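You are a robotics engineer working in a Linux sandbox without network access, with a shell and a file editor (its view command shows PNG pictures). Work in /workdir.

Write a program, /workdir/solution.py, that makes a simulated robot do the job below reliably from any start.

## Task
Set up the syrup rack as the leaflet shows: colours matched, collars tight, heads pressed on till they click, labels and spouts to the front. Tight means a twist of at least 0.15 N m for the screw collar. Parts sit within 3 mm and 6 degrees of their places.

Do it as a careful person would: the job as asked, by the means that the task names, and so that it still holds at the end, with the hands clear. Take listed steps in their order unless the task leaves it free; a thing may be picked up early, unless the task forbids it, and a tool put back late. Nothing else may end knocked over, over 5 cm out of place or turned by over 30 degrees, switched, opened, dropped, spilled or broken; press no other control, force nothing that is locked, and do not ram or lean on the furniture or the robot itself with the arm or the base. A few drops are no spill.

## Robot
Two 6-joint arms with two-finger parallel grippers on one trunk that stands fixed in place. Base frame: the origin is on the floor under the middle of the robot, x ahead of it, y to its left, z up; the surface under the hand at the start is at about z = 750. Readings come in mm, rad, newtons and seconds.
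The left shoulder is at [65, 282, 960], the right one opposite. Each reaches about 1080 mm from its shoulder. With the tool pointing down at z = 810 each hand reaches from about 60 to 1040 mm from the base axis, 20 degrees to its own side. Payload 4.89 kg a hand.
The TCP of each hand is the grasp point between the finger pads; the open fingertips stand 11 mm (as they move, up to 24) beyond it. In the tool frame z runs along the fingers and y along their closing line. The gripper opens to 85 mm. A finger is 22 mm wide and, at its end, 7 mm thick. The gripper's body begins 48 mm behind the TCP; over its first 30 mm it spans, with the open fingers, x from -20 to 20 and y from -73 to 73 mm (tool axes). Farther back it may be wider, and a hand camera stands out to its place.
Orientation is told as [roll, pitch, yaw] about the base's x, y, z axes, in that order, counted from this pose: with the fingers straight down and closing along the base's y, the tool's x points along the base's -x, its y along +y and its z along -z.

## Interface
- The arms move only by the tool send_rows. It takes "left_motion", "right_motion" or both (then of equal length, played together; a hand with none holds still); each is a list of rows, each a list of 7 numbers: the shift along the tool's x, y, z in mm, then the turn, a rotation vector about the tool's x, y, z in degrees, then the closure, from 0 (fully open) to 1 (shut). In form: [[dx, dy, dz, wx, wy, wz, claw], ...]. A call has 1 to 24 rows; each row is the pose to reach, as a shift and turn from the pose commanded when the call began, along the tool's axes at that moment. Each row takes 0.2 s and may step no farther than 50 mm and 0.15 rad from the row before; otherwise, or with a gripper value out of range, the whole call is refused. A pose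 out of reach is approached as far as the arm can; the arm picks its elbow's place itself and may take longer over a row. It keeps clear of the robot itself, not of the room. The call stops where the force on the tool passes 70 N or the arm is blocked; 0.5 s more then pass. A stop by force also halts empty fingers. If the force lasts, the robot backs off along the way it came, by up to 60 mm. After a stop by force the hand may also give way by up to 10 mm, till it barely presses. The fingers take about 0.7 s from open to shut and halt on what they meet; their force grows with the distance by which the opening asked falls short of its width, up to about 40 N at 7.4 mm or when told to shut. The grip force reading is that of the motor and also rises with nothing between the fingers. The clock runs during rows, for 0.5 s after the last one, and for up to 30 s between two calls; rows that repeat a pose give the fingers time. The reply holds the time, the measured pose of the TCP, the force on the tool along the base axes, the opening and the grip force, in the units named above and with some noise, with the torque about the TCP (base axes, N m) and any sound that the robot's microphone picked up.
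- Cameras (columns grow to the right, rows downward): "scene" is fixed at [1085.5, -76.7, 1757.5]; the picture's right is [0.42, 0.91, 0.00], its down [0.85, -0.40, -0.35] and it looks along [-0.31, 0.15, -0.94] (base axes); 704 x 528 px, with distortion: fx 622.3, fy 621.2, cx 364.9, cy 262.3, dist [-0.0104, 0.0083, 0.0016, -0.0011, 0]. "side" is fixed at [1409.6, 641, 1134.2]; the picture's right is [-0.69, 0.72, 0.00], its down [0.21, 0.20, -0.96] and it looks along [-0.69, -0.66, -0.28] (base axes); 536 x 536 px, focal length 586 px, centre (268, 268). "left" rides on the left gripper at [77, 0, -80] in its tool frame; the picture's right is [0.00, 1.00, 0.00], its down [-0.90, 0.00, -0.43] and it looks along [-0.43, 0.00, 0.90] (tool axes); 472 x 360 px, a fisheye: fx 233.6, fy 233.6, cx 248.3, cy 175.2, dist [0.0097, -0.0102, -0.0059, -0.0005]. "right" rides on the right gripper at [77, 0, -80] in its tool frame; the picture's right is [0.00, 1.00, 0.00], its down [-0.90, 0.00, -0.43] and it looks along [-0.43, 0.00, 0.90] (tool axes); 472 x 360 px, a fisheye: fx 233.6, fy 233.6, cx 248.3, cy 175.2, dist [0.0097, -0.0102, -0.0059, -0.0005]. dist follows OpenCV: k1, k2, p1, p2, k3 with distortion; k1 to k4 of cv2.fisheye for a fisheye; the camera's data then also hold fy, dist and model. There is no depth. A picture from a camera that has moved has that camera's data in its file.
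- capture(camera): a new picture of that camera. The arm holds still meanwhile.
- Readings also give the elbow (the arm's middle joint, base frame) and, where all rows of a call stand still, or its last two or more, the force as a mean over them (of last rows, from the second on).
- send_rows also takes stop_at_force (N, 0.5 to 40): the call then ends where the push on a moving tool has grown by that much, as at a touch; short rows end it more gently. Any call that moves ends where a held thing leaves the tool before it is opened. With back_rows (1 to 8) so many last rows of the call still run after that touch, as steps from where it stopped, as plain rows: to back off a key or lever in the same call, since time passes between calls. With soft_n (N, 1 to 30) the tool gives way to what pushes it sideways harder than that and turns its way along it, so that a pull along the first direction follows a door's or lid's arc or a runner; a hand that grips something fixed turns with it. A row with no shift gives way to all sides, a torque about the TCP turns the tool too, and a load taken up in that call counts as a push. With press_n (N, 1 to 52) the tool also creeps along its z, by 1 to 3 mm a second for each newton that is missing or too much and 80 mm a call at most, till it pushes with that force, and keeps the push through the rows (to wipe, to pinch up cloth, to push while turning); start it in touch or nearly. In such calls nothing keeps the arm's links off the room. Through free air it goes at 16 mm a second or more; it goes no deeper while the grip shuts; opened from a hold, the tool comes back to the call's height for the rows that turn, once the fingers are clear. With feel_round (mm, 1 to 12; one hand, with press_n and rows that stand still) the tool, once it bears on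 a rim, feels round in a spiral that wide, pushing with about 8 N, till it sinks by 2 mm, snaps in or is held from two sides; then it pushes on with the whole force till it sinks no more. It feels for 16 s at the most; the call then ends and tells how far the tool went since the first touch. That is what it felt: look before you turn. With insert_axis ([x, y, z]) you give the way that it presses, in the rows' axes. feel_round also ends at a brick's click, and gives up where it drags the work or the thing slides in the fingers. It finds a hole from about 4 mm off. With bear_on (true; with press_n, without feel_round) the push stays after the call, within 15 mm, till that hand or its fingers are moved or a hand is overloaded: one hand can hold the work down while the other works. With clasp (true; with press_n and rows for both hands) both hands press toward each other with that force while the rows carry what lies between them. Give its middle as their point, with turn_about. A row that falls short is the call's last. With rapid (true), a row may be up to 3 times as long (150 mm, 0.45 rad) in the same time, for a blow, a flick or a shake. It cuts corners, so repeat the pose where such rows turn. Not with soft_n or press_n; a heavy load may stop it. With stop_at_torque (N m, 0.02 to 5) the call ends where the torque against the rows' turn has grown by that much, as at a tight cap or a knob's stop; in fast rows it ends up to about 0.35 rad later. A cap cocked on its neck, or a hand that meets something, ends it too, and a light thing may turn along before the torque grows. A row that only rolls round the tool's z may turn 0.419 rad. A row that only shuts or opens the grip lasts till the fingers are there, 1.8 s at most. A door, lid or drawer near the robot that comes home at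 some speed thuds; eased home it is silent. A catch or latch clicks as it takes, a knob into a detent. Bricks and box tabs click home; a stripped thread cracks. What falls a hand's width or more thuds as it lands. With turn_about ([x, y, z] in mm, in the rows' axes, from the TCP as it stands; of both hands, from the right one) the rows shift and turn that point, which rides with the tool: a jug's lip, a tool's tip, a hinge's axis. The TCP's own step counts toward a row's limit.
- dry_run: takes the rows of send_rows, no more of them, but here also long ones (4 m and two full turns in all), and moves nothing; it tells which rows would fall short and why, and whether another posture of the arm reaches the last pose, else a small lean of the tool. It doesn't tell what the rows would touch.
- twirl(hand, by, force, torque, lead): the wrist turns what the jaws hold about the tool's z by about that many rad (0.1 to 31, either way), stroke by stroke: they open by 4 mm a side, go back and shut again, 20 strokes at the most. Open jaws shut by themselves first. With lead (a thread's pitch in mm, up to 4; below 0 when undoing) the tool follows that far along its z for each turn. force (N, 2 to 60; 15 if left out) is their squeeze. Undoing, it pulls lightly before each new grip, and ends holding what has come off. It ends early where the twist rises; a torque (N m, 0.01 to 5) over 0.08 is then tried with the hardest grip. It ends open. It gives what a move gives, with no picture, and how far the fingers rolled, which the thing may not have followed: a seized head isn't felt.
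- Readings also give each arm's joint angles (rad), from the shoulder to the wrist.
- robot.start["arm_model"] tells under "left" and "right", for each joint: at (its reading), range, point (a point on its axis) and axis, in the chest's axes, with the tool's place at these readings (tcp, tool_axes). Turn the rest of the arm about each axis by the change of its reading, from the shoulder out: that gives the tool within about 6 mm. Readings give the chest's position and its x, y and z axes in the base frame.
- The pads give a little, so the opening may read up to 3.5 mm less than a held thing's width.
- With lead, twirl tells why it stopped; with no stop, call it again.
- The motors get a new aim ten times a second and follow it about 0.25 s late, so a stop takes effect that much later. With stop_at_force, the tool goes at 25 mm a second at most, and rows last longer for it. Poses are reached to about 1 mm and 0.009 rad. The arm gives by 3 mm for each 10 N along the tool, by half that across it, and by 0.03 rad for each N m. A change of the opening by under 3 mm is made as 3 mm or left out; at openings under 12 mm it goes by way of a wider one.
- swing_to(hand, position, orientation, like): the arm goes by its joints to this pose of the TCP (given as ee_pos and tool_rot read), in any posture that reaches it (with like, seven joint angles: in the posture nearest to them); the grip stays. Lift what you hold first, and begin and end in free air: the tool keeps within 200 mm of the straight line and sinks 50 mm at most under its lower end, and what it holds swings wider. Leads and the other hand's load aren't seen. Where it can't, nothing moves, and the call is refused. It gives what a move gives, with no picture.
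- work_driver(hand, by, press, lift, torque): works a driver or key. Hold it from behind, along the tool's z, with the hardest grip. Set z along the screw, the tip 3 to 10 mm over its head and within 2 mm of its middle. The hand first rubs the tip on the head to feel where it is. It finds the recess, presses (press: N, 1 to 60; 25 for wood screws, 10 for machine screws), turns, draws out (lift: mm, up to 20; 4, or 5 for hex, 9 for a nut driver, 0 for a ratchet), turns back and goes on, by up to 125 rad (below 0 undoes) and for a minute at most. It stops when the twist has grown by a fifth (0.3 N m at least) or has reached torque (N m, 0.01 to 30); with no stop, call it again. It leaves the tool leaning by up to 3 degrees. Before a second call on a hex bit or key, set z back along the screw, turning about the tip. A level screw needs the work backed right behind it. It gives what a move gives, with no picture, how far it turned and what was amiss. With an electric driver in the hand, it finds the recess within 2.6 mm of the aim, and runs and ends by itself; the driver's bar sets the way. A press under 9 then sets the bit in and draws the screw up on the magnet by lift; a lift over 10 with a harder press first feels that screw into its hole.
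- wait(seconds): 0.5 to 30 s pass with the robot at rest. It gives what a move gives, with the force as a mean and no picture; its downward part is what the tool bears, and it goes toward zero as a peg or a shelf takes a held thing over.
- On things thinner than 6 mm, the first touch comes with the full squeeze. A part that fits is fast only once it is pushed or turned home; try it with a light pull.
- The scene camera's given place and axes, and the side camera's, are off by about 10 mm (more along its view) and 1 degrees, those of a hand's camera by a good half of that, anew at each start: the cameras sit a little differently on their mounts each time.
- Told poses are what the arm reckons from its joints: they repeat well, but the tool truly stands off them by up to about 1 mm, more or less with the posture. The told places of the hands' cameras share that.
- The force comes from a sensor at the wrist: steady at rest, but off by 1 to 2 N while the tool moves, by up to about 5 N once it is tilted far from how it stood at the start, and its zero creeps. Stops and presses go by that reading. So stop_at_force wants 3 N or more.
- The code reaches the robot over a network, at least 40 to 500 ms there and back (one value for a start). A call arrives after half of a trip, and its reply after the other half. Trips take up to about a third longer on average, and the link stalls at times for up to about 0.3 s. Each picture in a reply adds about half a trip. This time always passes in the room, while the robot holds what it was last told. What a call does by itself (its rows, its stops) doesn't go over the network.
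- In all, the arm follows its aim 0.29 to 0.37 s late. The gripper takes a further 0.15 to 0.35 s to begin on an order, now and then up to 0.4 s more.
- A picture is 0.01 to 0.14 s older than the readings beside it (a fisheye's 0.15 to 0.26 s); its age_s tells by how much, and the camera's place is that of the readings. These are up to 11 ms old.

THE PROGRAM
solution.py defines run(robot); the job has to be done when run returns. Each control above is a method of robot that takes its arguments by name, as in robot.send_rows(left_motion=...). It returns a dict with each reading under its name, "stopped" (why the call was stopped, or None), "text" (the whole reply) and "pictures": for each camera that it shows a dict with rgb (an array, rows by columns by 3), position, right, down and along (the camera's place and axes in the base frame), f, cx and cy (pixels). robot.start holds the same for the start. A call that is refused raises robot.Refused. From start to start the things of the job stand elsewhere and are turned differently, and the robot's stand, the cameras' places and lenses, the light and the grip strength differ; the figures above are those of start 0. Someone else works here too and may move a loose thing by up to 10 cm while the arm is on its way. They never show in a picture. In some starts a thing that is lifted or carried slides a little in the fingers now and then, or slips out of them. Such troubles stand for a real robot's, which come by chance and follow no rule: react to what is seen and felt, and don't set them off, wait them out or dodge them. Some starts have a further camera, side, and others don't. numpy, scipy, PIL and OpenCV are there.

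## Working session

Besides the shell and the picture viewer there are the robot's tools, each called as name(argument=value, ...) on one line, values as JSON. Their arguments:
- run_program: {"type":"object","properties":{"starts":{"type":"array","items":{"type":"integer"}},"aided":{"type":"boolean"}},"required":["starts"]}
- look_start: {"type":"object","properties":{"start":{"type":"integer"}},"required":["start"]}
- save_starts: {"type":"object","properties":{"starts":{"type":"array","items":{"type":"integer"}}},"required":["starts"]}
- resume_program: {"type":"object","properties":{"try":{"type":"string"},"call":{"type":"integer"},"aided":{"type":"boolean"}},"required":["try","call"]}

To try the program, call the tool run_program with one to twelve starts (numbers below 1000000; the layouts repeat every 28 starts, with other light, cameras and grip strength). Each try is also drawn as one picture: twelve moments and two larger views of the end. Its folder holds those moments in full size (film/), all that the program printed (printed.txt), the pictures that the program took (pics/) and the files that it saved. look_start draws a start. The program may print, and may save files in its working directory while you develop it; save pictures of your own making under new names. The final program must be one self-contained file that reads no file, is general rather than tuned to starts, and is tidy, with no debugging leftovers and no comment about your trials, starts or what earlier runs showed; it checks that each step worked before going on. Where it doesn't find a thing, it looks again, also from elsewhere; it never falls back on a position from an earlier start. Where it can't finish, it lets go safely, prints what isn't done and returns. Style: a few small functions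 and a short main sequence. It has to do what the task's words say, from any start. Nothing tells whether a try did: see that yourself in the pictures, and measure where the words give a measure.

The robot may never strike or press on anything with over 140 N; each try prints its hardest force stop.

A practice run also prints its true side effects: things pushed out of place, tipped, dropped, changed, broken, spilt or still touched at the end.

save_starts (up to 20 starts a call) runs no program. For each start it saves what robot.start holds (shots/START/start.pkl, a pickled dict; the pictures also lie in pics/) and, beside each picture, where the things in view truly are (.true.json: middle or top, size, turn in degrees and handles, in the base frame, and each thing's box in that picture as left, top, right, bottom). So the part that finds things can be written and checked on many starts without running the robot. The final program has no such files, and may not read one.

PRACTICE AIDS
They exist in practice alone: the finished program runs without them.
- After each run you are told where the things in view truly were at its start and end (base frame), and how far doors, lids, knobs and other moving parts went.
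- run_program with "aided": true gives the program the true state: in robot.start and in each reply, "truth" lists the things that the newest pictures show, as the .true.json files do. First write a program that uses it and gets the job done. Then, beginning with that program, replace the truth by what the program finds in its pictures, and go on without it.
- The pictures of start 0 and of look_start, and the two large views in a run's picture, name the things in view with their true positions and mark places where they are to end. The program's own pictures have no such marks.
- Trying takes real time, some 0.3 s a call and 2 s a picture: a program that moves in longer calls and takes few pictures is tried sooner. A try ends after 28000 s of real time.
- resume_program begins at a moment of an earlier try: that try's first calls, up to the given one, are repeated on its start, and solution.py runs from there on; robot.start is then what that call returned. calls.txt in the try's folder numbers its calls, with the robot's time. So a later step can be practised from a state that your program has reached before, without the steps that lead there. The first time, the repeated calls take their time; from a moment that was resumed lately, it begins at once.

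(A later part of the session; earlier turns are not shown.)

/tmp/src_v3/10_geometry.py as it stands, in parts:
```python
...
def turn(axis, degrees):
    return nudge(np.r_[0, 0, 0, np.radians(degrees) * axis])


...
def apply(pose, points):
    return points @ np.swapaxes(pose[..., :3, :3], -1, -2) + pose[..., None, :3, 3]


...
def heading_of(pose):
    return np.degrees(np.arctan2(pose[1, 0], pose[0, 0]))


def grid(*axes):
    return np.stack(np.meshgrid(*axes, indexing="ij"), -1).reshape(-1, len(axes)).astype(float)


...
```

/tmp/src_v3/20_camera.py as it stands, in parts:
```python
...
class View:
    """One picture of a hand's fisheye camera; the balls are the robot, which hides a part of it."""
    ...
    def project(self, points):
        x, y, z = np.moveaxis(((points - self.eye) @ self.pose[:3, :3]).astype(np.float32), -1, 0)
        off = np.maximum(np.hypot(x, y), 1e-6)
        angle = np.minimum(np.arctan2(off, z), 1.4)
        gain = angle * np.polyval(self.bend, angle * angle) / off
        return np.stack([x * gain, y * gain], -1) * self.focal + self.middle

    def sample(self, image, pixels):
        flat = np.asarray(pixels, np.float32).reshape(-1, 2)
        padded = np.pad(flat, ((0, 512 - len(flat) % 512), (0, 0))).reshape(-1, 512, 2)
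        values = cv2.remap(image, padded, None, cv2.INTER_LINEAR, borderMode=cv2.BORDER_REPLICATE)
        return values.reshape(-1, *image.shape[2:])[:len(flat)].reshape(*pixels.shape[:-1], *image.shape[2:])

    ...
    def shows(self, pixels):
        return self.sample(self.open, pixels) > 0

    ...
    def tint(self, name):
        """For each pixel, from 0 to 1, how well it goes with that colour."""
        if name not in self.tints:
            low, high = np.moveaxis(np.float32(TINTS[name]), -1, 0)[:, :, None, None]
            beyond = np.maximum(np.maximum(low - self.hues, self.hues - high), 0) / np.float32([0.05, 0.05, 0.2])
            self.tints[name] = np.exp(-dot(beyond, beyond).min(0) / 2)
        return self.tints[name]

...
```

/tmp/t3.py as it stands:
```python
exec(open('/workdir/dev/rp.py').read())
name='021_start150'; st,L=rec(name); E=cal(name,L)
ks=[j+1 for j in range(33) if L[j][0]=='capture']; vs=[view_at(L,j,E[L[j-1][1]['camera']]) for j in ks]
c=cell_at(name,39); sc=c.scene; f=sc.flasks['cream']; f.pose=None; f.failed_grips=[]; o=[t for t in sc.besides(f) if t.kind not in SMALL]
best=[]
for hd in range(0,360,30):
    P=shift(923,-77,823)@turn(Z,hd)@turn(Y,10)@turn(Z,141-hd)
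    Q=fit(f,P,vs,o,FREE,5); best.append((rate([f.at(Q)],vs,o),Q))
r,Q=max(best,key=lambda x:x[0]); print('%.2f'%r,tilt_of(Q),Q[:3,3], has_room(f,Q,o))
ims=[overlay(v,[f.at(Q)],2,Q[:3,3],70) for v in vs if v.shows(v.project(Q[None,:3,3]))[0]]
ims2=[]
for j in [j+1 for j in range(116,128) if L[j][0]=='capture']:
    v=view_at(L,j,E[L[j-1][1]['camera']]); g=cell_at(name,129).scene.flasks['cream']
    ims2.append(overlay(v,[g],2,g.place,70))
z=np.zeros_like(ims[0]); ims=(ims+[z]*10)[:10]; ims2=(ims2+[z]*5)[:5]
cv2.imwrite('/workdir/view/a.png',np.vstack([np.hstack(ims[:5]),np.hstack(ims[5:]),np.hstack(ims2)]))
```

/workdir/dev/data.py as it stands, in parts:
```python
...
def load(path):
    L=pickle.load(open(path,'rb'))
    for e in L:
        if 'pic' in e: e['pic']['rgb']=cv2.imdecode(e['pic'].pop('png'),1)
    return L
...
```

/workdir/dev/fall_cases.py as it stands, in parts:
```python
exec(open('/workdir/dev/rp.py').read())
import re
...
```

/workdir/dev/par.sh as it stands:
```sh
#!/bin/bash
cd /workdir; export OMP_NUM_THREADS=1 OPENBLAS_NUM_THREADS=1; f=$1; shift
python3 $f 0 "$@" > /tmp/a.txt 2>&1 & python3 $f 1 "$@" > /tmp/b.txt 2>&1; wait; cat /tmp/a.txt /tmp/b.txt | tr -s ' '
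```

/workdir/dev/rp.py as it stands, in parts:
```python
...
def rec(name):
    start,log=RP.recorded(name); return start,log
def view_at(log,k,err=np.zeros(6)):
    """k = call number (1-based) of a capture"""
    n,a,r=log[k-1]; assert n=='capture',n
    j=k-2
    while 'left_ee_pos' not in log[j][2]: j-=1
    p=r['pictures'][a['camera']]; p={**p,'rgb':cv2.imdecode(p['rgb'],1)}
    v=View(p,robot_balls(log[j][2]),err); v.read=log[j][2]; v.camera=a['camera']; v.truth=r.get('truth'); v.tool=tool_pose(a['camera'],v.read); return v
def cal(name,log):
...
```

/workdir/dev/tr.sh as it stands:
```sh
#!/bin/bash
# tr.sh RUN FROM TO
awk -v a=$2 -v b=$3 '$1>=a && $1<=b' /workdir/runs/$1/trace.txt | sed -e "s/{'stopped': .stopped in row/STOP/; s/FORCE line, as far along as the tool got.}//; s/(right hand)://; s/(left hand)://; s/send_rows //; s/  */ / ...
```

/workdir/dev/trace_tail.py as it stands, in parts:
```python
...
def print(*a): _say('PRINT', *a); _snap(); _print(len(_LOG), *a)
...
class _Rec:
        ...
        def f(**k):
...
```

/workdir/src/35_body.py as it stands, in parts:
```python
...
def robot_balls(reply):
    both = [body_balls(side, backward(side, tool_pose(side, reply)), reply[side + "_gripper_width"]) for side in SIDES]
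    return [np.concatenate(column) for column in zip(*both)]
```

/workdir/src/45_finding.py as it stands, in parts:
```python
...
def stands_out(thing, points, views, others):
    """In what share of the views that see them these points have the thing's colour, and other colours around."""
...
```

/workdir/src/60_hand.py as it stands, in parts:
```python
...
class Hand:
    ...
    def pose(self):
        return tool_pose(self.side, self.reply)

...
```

View /workdir/view/a.png

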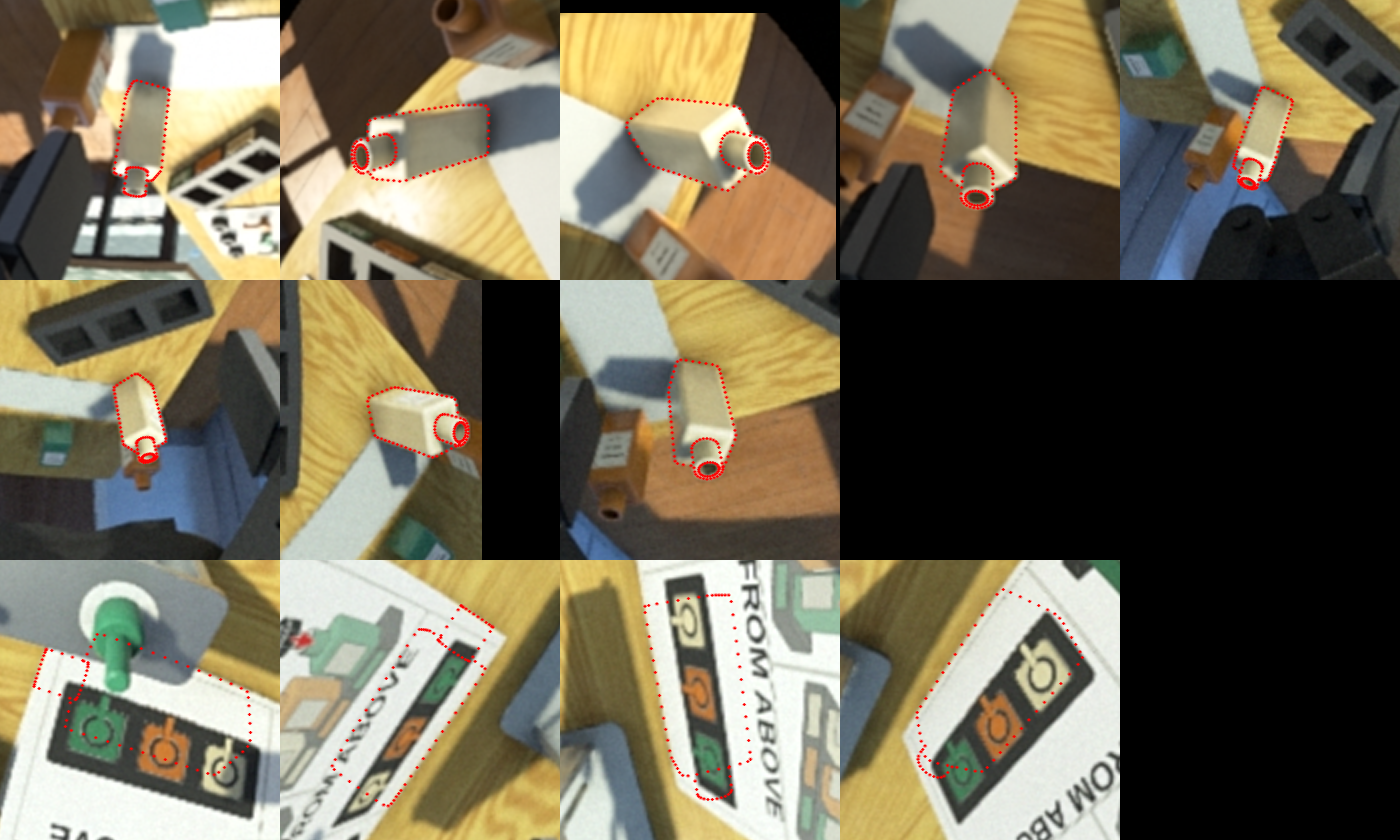

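```bash
cd /workdir && dev/tr.sh 021_start150 30 33 200 | grep -E 'find (leaflet|board)'; cat >> /tmp/t3.py <<'E'
print('leaflet', sc.leaflet.pose[:3,3], heading_of(sc.leaflet.pose))
for v in vs:
    pts=apply(Q,np.array([[0,0,-42.],[0,0,0],[0,0,42]])); px=v.project(pts)
    if v.shows(px).all(): print('flask', v.sample(v.hues,px).mean(0), v.sample(v.tint('cream'),px), 'rgb', v.sample(v.smooth,px[1:2])[0].round())
for v in vs:
    pts=apply(sc.leaflet.pose@turn(Y,60),grid(range(-140,141,20),range(-200,201,20),[0])); px=v.project(pts); ok=v.shows(px)
    if ok.mean()>0.5:
        h=v.sample(v.hues,px[ok]); h=h[h[:,2]>np.median(h[:,2])]; print('paper', np.median(h,0), np.median(v.sample(v.tint('cream'),px[ok])), 'rgb', np.percentile(v.sample(v.smooth,px[ok]),75,axis=0).round())
print('stands_out true', stands_out(f,apply(Q,f.shape.cores),vs,o))
for z in (777,800,860):
    sp=grid(np.arange(420,1020,10),np.arange(-640,640,10),[z]); s=stands_out(f,sp,vs,o); print(z, s.max().round(2), sp[s.argmax()], (s>0.4*s.max()).sum())
E
python3 /tmp/t3.py
```

```text
 33 find leaflet -> 0.81 (594.2 98.3 881.4 h-2.2 t0.0) 
 33 find board -> 0.73 (831.8 359.7 756.0 h-0.2 t0.0) 
0.49 9.35184186397597 [924.09 -76.28 823.74] True
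leaflet [594.18  98.34 881.42] -2.2428588976824804
flask [-0.07 -0.26  0.27] [1.   0.97 1.  ] rgb [152. 147. 120.]
flask [-0.06 -0.26  0.38] [1. 1. 1.] rgb [143. 138. 113.]
flask [-0.03 -0.19  0.54] [0.52 0.9  0.16] rgb [185. 177. 143.]
flask [-0.03 -0.19  0.45] [0.39 0.74 0.27] rgb [129. 123.  95.]
flask [-0.01 -0.13  0.78] [0.02 0.08 0.14] rgb [198. 189. 144.]
flask [-0.02 -0.13  0.79] [0.01 0.03 0.37] rgb [197. 188. 139.]
flask [-0.02 -0.16  0.84] [0.05 0.23 0.59] rgb [192. 183. 139.]
flask [-0.02 -0.14  0.74] [0.03 0.13 0.11] rgb [192. 184. 140.]
paper [-0.09 -0.41  0.86] 1.0 rgb [255. 253. 247.]
paper [-0.07 -0.4   0.98] 1.0 rgb [243. 238. 226.]
paper [-0.08 -0.39  1.04] 1.0 rgb [227. 224. 211.]
paper [-0.07 -0.37  0.99] 1.0 rgb [228. 230. 223.]
paper [-0.07 -0.37  0.96] 1.0 rgb [232. 234. 222.]
paper [-0.07 -0.4   1.01] 1.0 rgb [224. 227. 220.]
paper [-0.07 -0.39  1.04] 1.0 rgb [224. 228. 219.]
paper [-0.14 -0.5   0.52] 0.37550876 rgb [234. 238. 233.]
paper [-0.07 -0.39  1.06] 1.0 rgb [229. 233. 227.]
stands_out true [0.32 0.4 ]
777 0.89 [830. 420. 777.] 1428
800 0.92 [640.  20. 800.] 1503
860 0.9 [930. -50. 860.] 1365
```

```bash
cd /workdir && cat > dev/mk_bench.py <<'E'
# survey views of all recorded tries with the true places of the things -> cache/bench/NAME.pkl
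exec(open('/workdir/dev/rp.py').read())
os.makedirs('/workdir/cache/bench',exist_ok=True)
seen=set()
for d in sorted(glob.glob('/workdir/runs/*_start*/rec.pkl'),reverse=True):
    name=d.split('/')[-2]; s=int(name.split('start')[1])
    if s in seen: continue
    seen.add(s)
    if s%2!=int(sys.argv[1]) or os.path.exists(f'/workdir/cache/bench/{s}.pkl'): continue
    try:
        st,L=rec(name); ks=[k+1 for k,e in enumerate(L) if e[0]=='capture'][:15]
        if [L[k-1][1]['camera'] for k in ks[:12]]!=['right']*6+['left']*6: print('skip',name); continue
        E=cal(name,L); T={}; out=[]
        for k in ks:
            j=k-2
            while 'left_ee_pos' not in L[j][2]: j-=1
            c=L[k-1][1]['camera']; out.append((L[k-1][2]['pictures'][c],{a:b for a,b in L[j][2].items() if a not in('truth','text')},E[c]))
            for t in L[k-1][2].get('truth') or []: T.setdefault(t['name'] if 'collar' not in t['name'] else (t['name'],tuple(t['centre'])),t)
        pickle.dump((out,list(T.values())),open(f'/workdir/cache/bench/{s}.pkl','wb'))
    except Exception as e: print(name,repr(e))
E
cat >> dev/rp.py <<'E'
def bench(s):
    out,T=pickle.load(open(f'/workdir/cache/bench/{s}.pkl','rb'))
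    return [View({**p,'rgb':cv2.imdecode(p['rgb'],1)},robot_balls(r),e) for p,r,e in out],T
BENCH=sorted(int(os.path.basename(f)[:-4]) for f in glob.glob('/workdir/cache/bench/*.pkl'))
E
time dev/par.sh dev/mk_bench.py; ls cache/bench | wc -l; ls cache/found* | wc -l
```

```text
62
25
real	0m56.659s
user	1m24.984s
sys	0m4.444s
```

```bash
cd /workdir; wc -l src/*.py; ls runs | tail -15
```

```text
   68 src/10_geometry.py
   87 src/20_camera.py
  135 src/30_shapes.py
   86 src/35_body.py
   71 src/40_calibration.py
  179 src/45_finding.py
  127 src/50_scene.py
  148 src/60_hand.py
  163 src/70_looking.py
  132 src/80_handling.py
  149 src/85_moves.py
  284 src/90_job.py
 1629 total
018_start136
019_start128
020_start0
021_start114
021_start128
021_start129
021_start140
021_start142
021_start143
021_start145
021_start147
021_start150
021_start151
021_start155
021_start159
```

```bash
cd /workdir; cat src/45_finding.py; cat dev/rp.py
```

```text
# ---------------------------------------------------------------- finding things by their outlines

FREE = np.array([20, 20, 20, 0.4, 0.4, 0.4])  # how far a fit may shift (mm) and turn (rad) a thing, by base axis
STANDING = np.array([20, 20, 0.02, 1e-4, 1e-4, 0.4])


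def hidden(points, view, things):
    return np.any([np.zeros(len(points), bool)] + [thing.hides(points, view.eye) for thing in things], 0)


def showing(thing, points, views):
    """The views that have any of these places in sight, and near enough to show the thing's shape."""
    return [view for view in views
            if (view.shows(view.project(points)) & (view.pixel_size(points) < thing.shape.girth / 6)).any()]


def own_colour(thing, view, pixels, piece):
    own = view.sample(view.tint(thing.colour), pixels)
    pale = thing.shape.pale[piece]
    if pale.any():
        own[pale] = view.sample(view.tint("pale"), pixels[pale])
    return own


def evidence(thing, poses, views, others, slack=0.0, every=1):
    """For each pose: how much of the thing's outline the views show, to within the slack (mm), and how much they could."""
    total, weight = np.zeros(len(poses)), np.full(len(poses), 0.3 * thing.shape.size)
    for view in showing(thing, apply(poses[::50], thing.shape.edges[::7, 0]).reshape(-1, 3), views):
        which, piece, points, outward, spans = thing.shape.outline(poses, view.eye, every)
        if len(poses) == 1:
            clear = ~hidden(points, view, [thing.at(poses[0])] + others)
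        else:
            clear = ~hidden(poses[:, :3, 3], view, others)[which]
        size = view.pixel_size(points)
        step = outward * np.maximum(slack, 1.5 * size)[:, None]
        inner, outer = view.project(points - step), view.project(points + step)
        counts = every * spans / np.maximum(size, 1) ** 2 * (clear & view.shows(inner) & view.shows(outer))
        middle, along = (inner + outer) / 2, (inner - outer)[:, ::-1] * [0.5, -0.5]
        own, across = own_colour(thing, view, inner, piece), view.change(inner, outer, str(thing) == "cream head")
        plain = across / (1 + across + 2 * view.change(middle + along, middle - along))
        blind = own * (1 - plain) * view.sample(view.burnt, inner) * view.sample(view.burnt, outer)
        total += np.bincount(which, counts * own * plain, len(poses))
        weight += np.bincount(which, counts * (1 - 0.7 * blind), len(poses))
    return total, weight


def rate(things, views, others):
    """From 0 to 1: how well the views show these things where they are taken to be."""
    total, weight = np.sum([evidence(thing, thing.pose[None], views, [*others, *[o for o in things if o is not thing]])
                            for thing in things], (0, 2))
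    return total / weight


def find_edges(thing, view, others, reach):
    """For the pieces of the outline: place, outward way, how far out (mm) the picture has an edge, and weight."""
    _, piece, points, outward, spans = thing.shape.outline(thing.pose[None], view.eye)
    pixels, size = view.project(points), view.pixel_size(points)
    keep = view.shows(pixels) & ~hidden(points, view, others)
    piece, points, outward, spans, pixels, size = (a[keep] for a in (piece, points, outward, spans, pixels, size))
    reach = np.hypot(reach / size, 1.0)[:, None]
    steps = np.arange(-(np.ceil(4 * reach.max(initial=1)) + 5), np.ceil(4 * reach.max(initial=1)) + 6) / 2
    lines = pixels[:, None] + steps[:, None] * (view.project(points + outward * size[:, None]) - pixels)[:, None]
    colours, own = view.sample(view.smooth, lines), own_colour(thing, view, lines, piece)
    change = colours[:, 5:-3] - colours[:, 3:-5]
    sharp = length(change - 0.5 * change.mean(-1, keepdims=True))
    contrast = sharp / (20 + colours[:, 4:-4].mean(-1))
    peaks = (sharp >= np.roll(sharp, 1, 1)) & (sharp > np.roll(sharp, -1, 1))
    peaks[:, [0, -1]] = False
    merit = peaks * contrast / (contrast + 0.08) * (0.15 + own[:, :-8]) * (1 - 0.4 * own[:, 8:])
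    best, rows = np.clip((merit * np.exp(-(steps[4:-4] / reach) ** 2 / 2)).argmax(1), 1, len(steps) - 10), np.arange(len(points))
    before, at, after = (sharp[rows, best + k] for k in (-1, 0, 1))
    offsets = steps[4:-4][best] + np.clip((after - before) / (4 * np.maximum(2 * at - before - after, 1e-6)), -0.25, 0.25)
    return points, outward, offsets * size, size, merit[rows, best] * spans / size


def fit(thing, pose, views, others, freedom, reach=4.0, axes=np.eye(3), riders=()):
    """The pose near the given one at which the outline, with that of its riders, lies best on the pictures' edges."""
    views = showing(thing, apply(pose, thing.shape.edges[::7, 0]), views)
    moved, centre, both, motion = np.zeros(6), shift(*pose[:3, 3]), np.kron(np.eye(2), axes), np.eye(4)
    for share in (1, 1, 0.7, 0.5, 0.3, 0.2, 0.1, 0.1) if views else ():
        group = [member.at(motion @ member.pose) for member in (thing.at(pose), *riders)]
        points, outward, offsets, size, weights = map(np.concatenate, zip(*[
            find_edges(member, view, group + others, reach * share) for view in views for member in group]))
        slopes = np.c_[outward, np.cross(points - group[0].place, outward)] @ both * freedom
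        doubt, step = np.hypot(0.6 * size, reach * share / 2), np.zeros(6)
        for _ in range(4):
            trust = 0.2 * weights / (doubt ** 2 + (offsets - slopes @ step) ** 2)
            step = np.linalg.solve(slopes.T @ (slopes * trust[:, None]) + np.eye(6),
                                   slopes.T @ (trust * offsets) - moved / freedom)
        moved += step * freedom
        motion = centre @ nudge(both @ moved) @ inv(centre)
    return motion @ pose


def stands_out(thing, points, views, others):
    """In what share of the views that see them these points have the thing's colour, and other colours around."""
    total, count = np.zeros(len(points)), np.full(len(points), 0.3)
    ring = np.array([turn(Z, angle)[:2, 0] for angle in circle(60)])
    for view in views:
        pixels = view.project(points)
        seen = np.flatnonzero(view.shows(pixels))
        seen = seen[~hidden(points[seen], view, others)]
        around = pixels[seen, None] + ring * (thing.shape.girth / view.pixel_size(points[seen]))[:, None, None]
        change = view.change(pixels[seen, None], around, str(thing) == "cream head")
        total[seen] += view.sample(view.tint(thing.colour), pixels[seen]) * (change / (3 + change)).mean(1)
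        count[seen] += 1
    return total / count


def in_pocket(pose, rack):
    return rack.kind == "rack" and length(apply(rack.pose, grid(list(POCKETS.values()), [0], [IN_POCKET])) - pose[:3, 3]).min() < 6


def has_room(thing, pose, others):
    others = [other for other in others if not in_pocket(pose, other)]
    points = apply(pose, thing.shape.edges[:, 0])
    inside = np.any([points[:, 2] < TABLE - 6] + [other.gap(points) < -1 for other in others], 0)
    return (inside.mean() < 0.1 and all(length(pose[:3, 3] - place) > 10 for place in thing.missed_at)
            and all(other.gap(pose[None, :3, 3])[0] > 0.3 * thing.shape.girth for other in others))


def spread_out(poses, scores, apart, count):
    """Indices of the best poses, no two of them alike."""
    chosen = []
    for k in np.argsort(-scores)[:600]:
        if len(chosen) < count and all(length(poses[k, :3, 3] - poses[j, :3, 3]) > apart
                                       or length(poses[k, :3, 2] - poses[j, :3, 2]) > 0.6 for j in chosen):
            chosen.append(k)
    return chosen


def search(thing, rests, spots, views, others, step, freedom):
    """The best pose and its rating, out of each way of resting at each spot (x, y, height of the support)."""
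    cores = apply(rests, thing.shape.cores).reshape(-1, 3)
    rests = np.repeat(rests, len(thing.shape.cores), 0)
    heights, level = np.unique(np.round(cores[:, 2] / step) * step, return_inverse=True)
    shares = np.array([stands_out(thing, spots + height * Z, views, others) for height in heights])[level]
    rest, spot = np.unravel_index(np.argsort(-shares, axis=None)[:8000], shares.shape)
    keep = shares[rest, spot] >= 0.4 * shares.max()
    poses = rests[rest[keep]]
    poses[:, :3, 3] += spots[spot[keep]] - cores[rest[keep]] * (X + Y)
    scores = np.concatenate([np.divide(*evidence(thing, some, views, others, 0.7 * step, 3))
                             for some in np.array_split(poses, len(poses) // 2000 + 1)])
    leans = poses[:, 2, 2].round(1)
    chosen = {*spread_out(poses, scores, 1.5 * step, 5), *[np.argmax(scores * (leans == lean)) for lean in set(leans)]}
    fits = [fit(thing, poses[k], views, others, freedom, step) for k in chosen]
    ratings = [rate([thing.at(pose)], views, others) * has_room(thing, pose, others) for pose in fits]
    return fits[np.argmax(ratings)], max(ratings)


def resting(shape, turns):
    """Those turns, each lifted so that the shape just touches the level zero."""
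    return np.array([shift(z=-apply(pose, shape.edges[:, 0])[:, 2].min()) @ pose for pose in turns])


def label_sign(view, pose, others):
    """How surely (1) or surely not (-1) the front face of a flask at this pose bears two lines of print on paper."""
    points = apply(pose, grid(np.arange(-10, 11, 4), [-25.2], np.arange(-4, 5, 2), [17, 9, 2, -4, -12]) @ np.eye(3)[[0, 1, 2, 2]])
    pixels = view.project(points).reshape(6, 5, 5, 2)
    above, first, between, second, below = view.sample(view.hues, pixels)[..., 2].mean(0).T
    lines = np.min([above - first, 2 * (between - first), below - second], 0).max()
    paper = view.sample(view.tint("pale"), pixels).mean((0, 1)).min()
    return np.clip(min(lines / 0.018, paper / 0.3) - 1, -1, 1) * face_on(view, pose, points, others)


def plates_sign(view, pose, others):
    """How surely (1) or surely not (-1) the front of a rack at this pose bears the coloured name plates."""
    points = [apply(pose, grid(POCKETS[colour] + np.arange(-20, 21, 10), [-43], [-5, 5])) for colour in ("orange", "green")]
    orange, green = (view.sample(view.hues, view.project(some))[:, 0].mean() for some in points)
    return np.clip((orange - green) / 0.2 - 1, -1, 1) * face_on(view, pose, np.concatenate(points), others)


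def face_on(view, pose, points, others):
    """From 0 to 1: how well the view shows these points of a front face."""
    if not view.shows(view.project(points)).all() or hidden(points, view, others).mean() > 0.15:
        return 0.0
    facing = -dot(unit(view.eye - points.mean(0)), pose[:3, 1])
    return np.clip((facing - 0.15) / view.pixel_size(points).mean() * 7 - 0.3, 0, 1)
# helpers for looking into a recorded try
exec(open('/workdir/dev/env.py').read())
import replay as RP
def rec(name):
    start,log=RP.recorded(name); return start,log
def view_at(log,k,err=np.zeros(6)):
    """k = call number (1-based) of a capture"""
    n,a,r=log[k-1]; assert n=='capture',n
    j=k-2
    while 'left_ee_pos' not in log[j][2]: j-=1
    p=r['pictures'][a['camera']]; p={**p,'rgb':cv2.imdecode(p['rgb'],1)}
    v=View(p,robot_balls(log[j][2]),err); v.read=log[j][2]; v.camera=a['camera']; v.truth=r.get('truth'); v.tool=tool_pose(a['camera'],v.read); return v
def cal(name,log):
    f=f'/workdir/cache/cal_{name}.pkl'
    if not os.path.exists(f):
        E={}
        for s in SIDES:
            ks=[k+1 for k,e in enumerate(log) if e[0]=='capture' and e[1]['camera']==s][:6]
            E[s]=calibrate([view_at(log,k) for k in ks])
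        pickle.dump(E,open(f,'wb'))
    return pickle.load(open(f,'rb'))
def cview(name,k):
    s,log=rec(name); E=cal(name,log); return view_at(log,k,E[log[k-1][1]['camera']])
def cell_at(name,k):
    """the program's state at the last snapshot up to call k"""
    sn=[x for x in pickle.load(open(f'/workdir/runs/{name}/snaps.pkl','rb')) if x[0]<=k][-1]
    c=Cell(types.SimpleNamespace(start={})); c.scene.room=sn[2]
    for t,d in zip(c.scene.things,sn[1]): vars(t).update(d)
    for h,d in zip(c.hands,sn[3]): vars(h).update(d); h.load=None if d['load'] is None else c.scene.things[d['load']]
    return c
def bench(s):
    out,T=pickle.load(open(f'/workdir/cache/bench/{s}.pkl','rb'))
    return [View({**p,'rgb':cv2.imdecode(p['rgb'],1)},robot_balls(r),e) for p,r,e in out],T
BENCH=sorted(int(os.path.basename(f)[:-4]) for f in glob.glob('/workdir/cache/bench/*.pkl'))
```

```bash
cd /workdir; cat src/10_geometry.py src/20_camera.py src/30_shapes.py
```

```text
import itertools

import cv2
import numpy as np
from scipy.spatial.distance import cdist
from scipy.spatial.transform import Rotation

# ---------------------------------------------------------------- poses (4 x 4, mm)

X, Y, Z = np.eye(3)
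inv = np.linalg.inv


def shift(x=0.0, y=0.0, z=0.0):
    pose = np.eye(4)
    pose[:3, 3] = x, y, z
    return pose


def turn(axis, degrees):
    return nudge(np.r_[0, 0, 0, np.radians(degrees) * axis])


def nudge(six):
    """The pose made of a shift and a rotation vector."""
    pose = shift(*six[:3])
    pose[:3, :3] = cv2.Rodrigues(np.array(six[3:], float))[0]
    return pose


def six_of(pose):
    return np.r_[pose[:3, 3], Rotation.from_matrix(pose[:3, :3]).as_rotvec()]


def apply(pose, points):
    return points @ np.swapaxes(pose[..., :3, :3], -1, -2) + pose[..., None, :3, 3]


def length(vectors):
    return np.linalg.norm(vectors, axis=-1)


def unit(vectors):
    return vectors / np.maximum(length(vectors), 1e-9)[..., None]


def dot(a, b):
    return (a * b).sum(-1)


def tilt_of(pose):
    return np.degrees(np.arccos(np.clip(pose[2, 2], -1, 1)))


def heading_of(pose):
    return np.degrees(np.arctan2(pose[1, 0], pose[0, 0]))


def grid(*axes):
    return np.stack(np.meshgrid(*axes, indexing="ij"), -1).reshape(-1, len(axes)).astype(float)


def circle(step):
    return range(0, 360, step)


DOWN = turn(Y, 180)
TABLE = 750.0

# ---------------------------------------------------------------- pictures

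# Ranges of log red/green, log green/blue and log brightness, each less that of the table's wood in the shade.
TINTS = {
    "wood": [((-0.08, 0.10), (-0.12, 0.2), (-0.8, 1.2))],
    "cream": [((-0.19, 0.0), (-0.43, -0.25), (-0.25, 2))],
    "orange": [((0.16, 0.5), (-0.25, 0.6), (-1.0, 1.2))],
    "green": [((-1.3, -0.38), (-0.45, 0.05), (-1.0, 1.2))],
    "dark": [((-0.34, -0.04), (-0.72, -0.33), (-4, -0.4)), ((-0.17, -0.02), (-0.48, -0.3), (-4, 0.4))],
    "pale": [((-0.3, 0.0), (-0.64, -0.3), (-0.25, 2))],
}


class View:
    """One picture of a hand's fisheye camera; the balls are the robot, which hides a part of it."""

    def __init__(self, picture, balls, error):
        self.rgb = np.ascontiguousarray(picture["rgb"])
        self.told = shift(*picture["position"])
        self.told[:3, :3] = np.array([picture["right"], picture["down"], picture["along"]]).T
        self.focal = np.array([picture["f"], picture.get("fy", picture["f"])])
        self.middle = np.array([picture["cx"], picture["cy"]])
        self.bend = np.float32([*picture["dist"][3::-1], 1])
        self.correct(error)
        self.open = self.open_part(*balls)
        self.smooth = cv2.GaussianBlur(self.rgb.astype(np.float32), (0, 0), 0.7)
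        self.burnt = np.clip((self.smooth.min(-1) - 225) / 20, 0, 1)
        red, green, blue = np.moveaxis(np.log(self.smooth + 6), -1, 0)
        hues = np.stack([red - green, green - blue, green], -1)
        self.hues, self.tints = hues - self.wood_hue(hues), {}

    def correct(self, error):
        self.pose = self.told @ nudge(error)
        self.eye = self.pose[:3, 3]

    def project(self, points):
        x, y, z = np.moveaxis(((points - self.eye) @ self.pose[:3, :3]).astype(np.float32), -1, 0)
        off = np.maximum(np.hypot(x, y), 1e-6)
        angle = np.minimum(np.arctan2(off, z), 1.4)
        gain = angle * np.polyval(self.bend, angle * angle) / off
        return np.stack([x * gain, y * gain], -1) * self.focal + self.middle

    def sample(self, image, pixels):
        flat = np.asarray(pixels, np.float32).reshape(-1, 2)
        padded = np.pad(flat, ((0, 512 - len(flat) % 512), (0, 0))).reshape(-1, 512, 2)
        values = cv2.remap(image, padded, None, cv2.INTER_LINEAR, borderMode=cv2.BORDER_REPLICATE)
        return values.reshape(-1, *image.shape[2:])[:len(flat)].reshape(*pixels.shape[:-1], *image.shape[2:])

    def open_part(self, middles, radii):
        rows, columns = self.rgb.shape[:2]
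        mask = np.zeros((rows, columns), np.uint8)
        cv2.circle(mask, self.middle.astype(int), int(self.focal[0]), 1, -1)
        ranges = length(middles - self.eye)
        for pixel, radius, away in zip(self.project(middles), radii, ranges):
            if away > 1.5 * radius and np.abs(pixel).max() < 2000:
                cv2.circle(mask, pixel.astype(int), int(3 + 1.1 * self.focal[0] * np.arcsin(radius / away)), 0, -1)
        return cv2.rectangle(mask, (0, 0), (columns - 1, rows - 1), 0, 6)

    def shows(self, pixels):
        return self.sample(self.open, pixels) > 0

    def pixel_size(self, points):
        return length(points - self.eye) / self.focal[0]

    def wood_hue(self, hues):
        """The colour of the table's wood in the shade, which is the yardstick for all others."""
        pixels = self.project(grid(np.arange(450, 950, 6), np.arange(-600, 600, 6), [TABLE]))
        found = self.sample(hues, pixels[self.shows(pixels)])
        found = found[(np.abs(found[:, 0] - 0.06) < 0.13) & (np.abs(found[:, 1] - 0.44) < 0.16) & (found[:, 2] > 3.6)]
        if len(found) < 30:
            return np.float32([0.06, 0.4, 4.8])
        return np.median(found[found[:, 2] < np.percentile(found[:, 2], 15) + 0.35], 0)

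    def tint(self, name):
        """For each pixel, from 0 to 1, how well it goes with that colour."""
        if name not in self.tints:
            low, high = np.moveaxis(np.float32(TINTS[name]), -1, 0)[:, :, None, None]
            beyond = np.maximum(np.maximum(low - self.hues, self.hues - high), 0) / np.float32([0.05, 0.05, 0.2])
            self.tints[name] = np.exp(-dot(beyond, beyond).min(0) / 2)
        return self.tints[name]

    def change(self, these, those, cream=False):
        """The squared difference of colours, in just visible steps; cream has to be brighter or yellower than its ground."""
        change = (self.sample(self.hues, these) - self.sample(self.hues, those)) / np.float32([0.04, 0.05, 0.05])
        wrong_way = cream & (change[..., 2] < 0) & (change[..., 1] < 1.5)
        return np.where(wrong_way, 0.02 * dot(change, change) + 0.1 * dot(change[..., :2], change[..., :2]), dot(change, change))

# ---------------------------------------------------------------- the things and their shapes

COLOURS = ("cream", "orange", "green")
POCKETS = dict(zip(COLOURS, (-72.0, 0.0, 72.0)))
IN_POCKET = 59  # the height of a flask's middle over that of the rack
SEATS = {"pump": 79, "collar": 65, "head": 112}  # and of the other parts over that of the flask


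class Part:
    """A prism with rounded corners (a cylinder by default); without height it is a mark on a face."""

    def __init__(self, width, depth, low, high, radius=None, at=np.eye(4), pale=False):
        self.half = np.array([width, depth, high - low]) / 2
        self.radius = width / 2 if radius is None else radius
        self.at, self.pale, self.solid = at @ shift(z=(low + high) / 2), pale, high > low

    def outline(self, step):
        """Corners of the polygon that stands for the cross-section."""
        angles = np.radians(grid(np.arange(4) * 90, np.linspace(0, 90, 7 if self.radius > 6 else 3)))
        quarter, angle = angles[:, 0] + np.pi / 4, angles.sum(1)
        corners = (np.sign(np.c_[np.cos(quarter), np.sin(quarter)]) * (self.half[:2] - self.radius)
                   + self.radius * np.c_[np.cos(angle), np.sin(angle)])
        return np.concatenate([np.linspace(a, b, int(np.ceil(length(b - a) / step - 1e-6)), endpoint=False)
                               for a, b in zip(corners, np.roll(corners, -1, 0))])

    def edges(self, step):
        """Short pieces of edge: rows of middle, run and the normals of the two faces that meet there."""
        corners = np.pad(self.outline(step), ((0, 0), (0, 1)))
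        runs = np.roll(corners, -1, 0) - corners
        sides, ups, top = unit(np.cross(runs, Z)), np.tile(Z, (len(runs), 1)), self.half[2]
        pieces = [(corners + runs / 2 + top * Z, runs, sides, ups)]
        if self.solid:
            count = int(np.ceil(2 * top / step))
            pieces.append((corners + runs / 2 - top * Z, runs, sides, -ups))
            pieces += [(corners + top * ((2 * k + 1) / count - 1) * Z, ups * 2 * top / count, sides, np.roll(sides, 1, 0))
                       for k in range(count)]
        rows = np.concatenate([np.stack(piece, 1) for piece in pieces])
        rows = rows[dot(rows[:, 2], rows[:, 3]) < 0.9999] @ self.at[:3, :3].T
        rows[:, 0] += self.at[:3, 3]
        return rows

    def balls(self):
        """Balls (x, y, z, radius) that roughly fill the part."""
        radius = max(self.half.min(), 4)
        spans = np.maximum(self.half - radius, 0)
        middles = grid(*[np.linspace(-span, span, 1 + int(np.ceil(span / radius))) for span in spans])
        return np.c_[apply(self.at, middles), np.full(len(middles), radius)]

    def gap(self, points):
        """Signed distance from points in the part's own frame."""
        over = np.abs(points) - self.half
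        flat = over[..., :2] + self.radius
        side = length(np.maximum(flat, 0)) + np.minimum(flat.max(-1), 0) - self.radius
        return np.hypot(np.maximum(side, 0), np.maximum(over[..., 2], 0)) + np.minimum(np.maximum(side, over[..., 2]), 0)


class Shape:
    """Parts, with heights on the axis at which the thing shows its colour, and a radius (mm) that lies outside it there."""

    def __init__(self, step, cores, girth, *parts):
        self.cores, self.girth = np.outer(cores, Z), girth
        self.solids = [part for part in parts if part.solid]
        edges = [part.edges(step) for part in parts]
        self.edges = np.concatenate(edges)
        counts = [len(rows) for rows in edges]
        self.marks = np.repeat([not part.solid for part in parts], counts)
        self.pale = np.repeat([part.pale for part in parts], counts)
        self.size = length(self.edges[:, 0]).max()
        self.balls = np.concatenate([part.balls() for part in self.solids])

    def outline(self, poses, eye, every=1):
        """The pieces of edge that the eye has in outline: which pose, which piece, place, outward way, length."""
        middles, _, sides, ups = np.moveaxis(self.edges, 1, 0)
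        eyes = ((eye - poses[:, :3, 3])[:, None] @ poses[:, :3, :3])[:, 0]
        first, second = eyes @ sides.T - dot(middles, sides), eyes @ ups.T - dot(middles, ups)
        shown = np.where(self.marks, second > 0.35 * length(eyes)[:, None], first * second < 0)
        which, piece = (indices[::every] for indices in np.nonzero(shown))
        across = np.cross(self.edges[piece, 1], unit(eyes[which] - middles[piece]))
        outward = unit(across) * np.sign(dot(across, np.where(self.marks[:, None], -sides, sides + ups)[piece]))[:, None]
        turned = np.stack([middles[piece], outward], 1) @ np.swapaxes(poses[which, :3, :3], 1, 2)
        return which, piece, turned[:, 0] + poses[which, :3, 3], turned[:, 1], length(across)


SHAPES = {
    "rack": Shape(12, [10], 70, Part(229, 85, -17.5, 18, 5),
                  *[Part(52.5, 52.5, 18, 18, 1, shift(x)) for x in POCKETS.values()]),
    "flask": Shape(9, [-42, 42], 42, Part(49.5, 49.5, -68.7, 41.5, 6), Part(25.5, 25.5, 41.5, 69), Part(18.3, 18.3, 69, 69)),
    "pump": Shape(5, [0], 16, Part(7, 7, 9.5, 32), Part(15.5, 15.5, -8, 9.5), Part(26, 26, -10, -8, pale=True),
                  Part(15.5, 15.5, -49, -10, pale=True), Part(5, 5, -128, -49, pale=True)),
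    "collar": Shape(5, [0], 25, Part(34.3, 34.3, -10, 9.5), Part(16.4, 16.4, 9.5, 9.5)),
    "head": Shape(4, [7], 18, Part(24.5, 24.5, 4, 12), Part(18, 18, -12.5, 4), Part(6.5, 29, 6, 12, 1, shift(y=-25)),
                  Part(7, 7, 12.5, 12.5, at=DOWN)),
    "board": Shape(16, [0], 170, Part(250, 230, -6, 0, 12), Part(41, 210, 119, 122, 3, shift(-85)),
                   *[Part(30, 5, 0, 119, 1, shift(-85, y)) for y in (-101, 101)]),
    "leaflet": Shape(30, [0], 260, Part(300, 420, -3, 0, 1, turn(Y, 60))),
}


class Thing:
    def __init__(self, kind, colour, pose=None):
        self.kind, self.colour, self.shape, self.pose = kind, colour, SHAPES[kind], pose
        self.sure = self.vouched = self.fell = False  # seen there; seen there again after a doubt; dropped since
        self.home = self.fast = False  # in its place in the rack; screwed or snapped on
        self.faces_known = kind not in ("flask", "rack")
        self.missed_at, self.failed_grips = [], []  # places where it proved not to be; poses of the tool that didn't get it

    def __str__(self):
        return self.kind if self.colour in ("pale", "dark") else f"{self.colour} {self.kind}"

    @property
    def place(self):
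        return self.pose[:3, 3]

    def at(self, pose):
        return Thing(self.kind, self.colour, pose)

    def gap(self, points):
        """The distance from each point to the thing; exact only near by."""
        gaps = length(points - self.place) - self.shape.size
        near = gaps < 90
        if near.any():
            gaps[near] = np.min([part.gap(apply(inv(self.pose @ part.at), points[near])) for part in self.shape.solids], 0)
        return gaps

    def hides(self, points, eye):
        """Which points lie behind this thing, seen from the eye."""
        hidden = np.zeros(len(points), bool)
        for part in self.shape.solids:
            into = inv(self.pose @ part.at)
            starts, half = apply(into, points), part.half - [0.3 * part.radius + 0.2] * np.array([1, 1, 0]) - 0.2
            ways = apply(into, eye[None]) - starts + 1e-9
            a, b = (-half - starts) / ways, (half - starts) / ways
            hidden |= np.maximum(np.minimum(a, b).max(1), 0) < np.minimum(np.maximum(a, b).min(1), 1)
        return hidden
```

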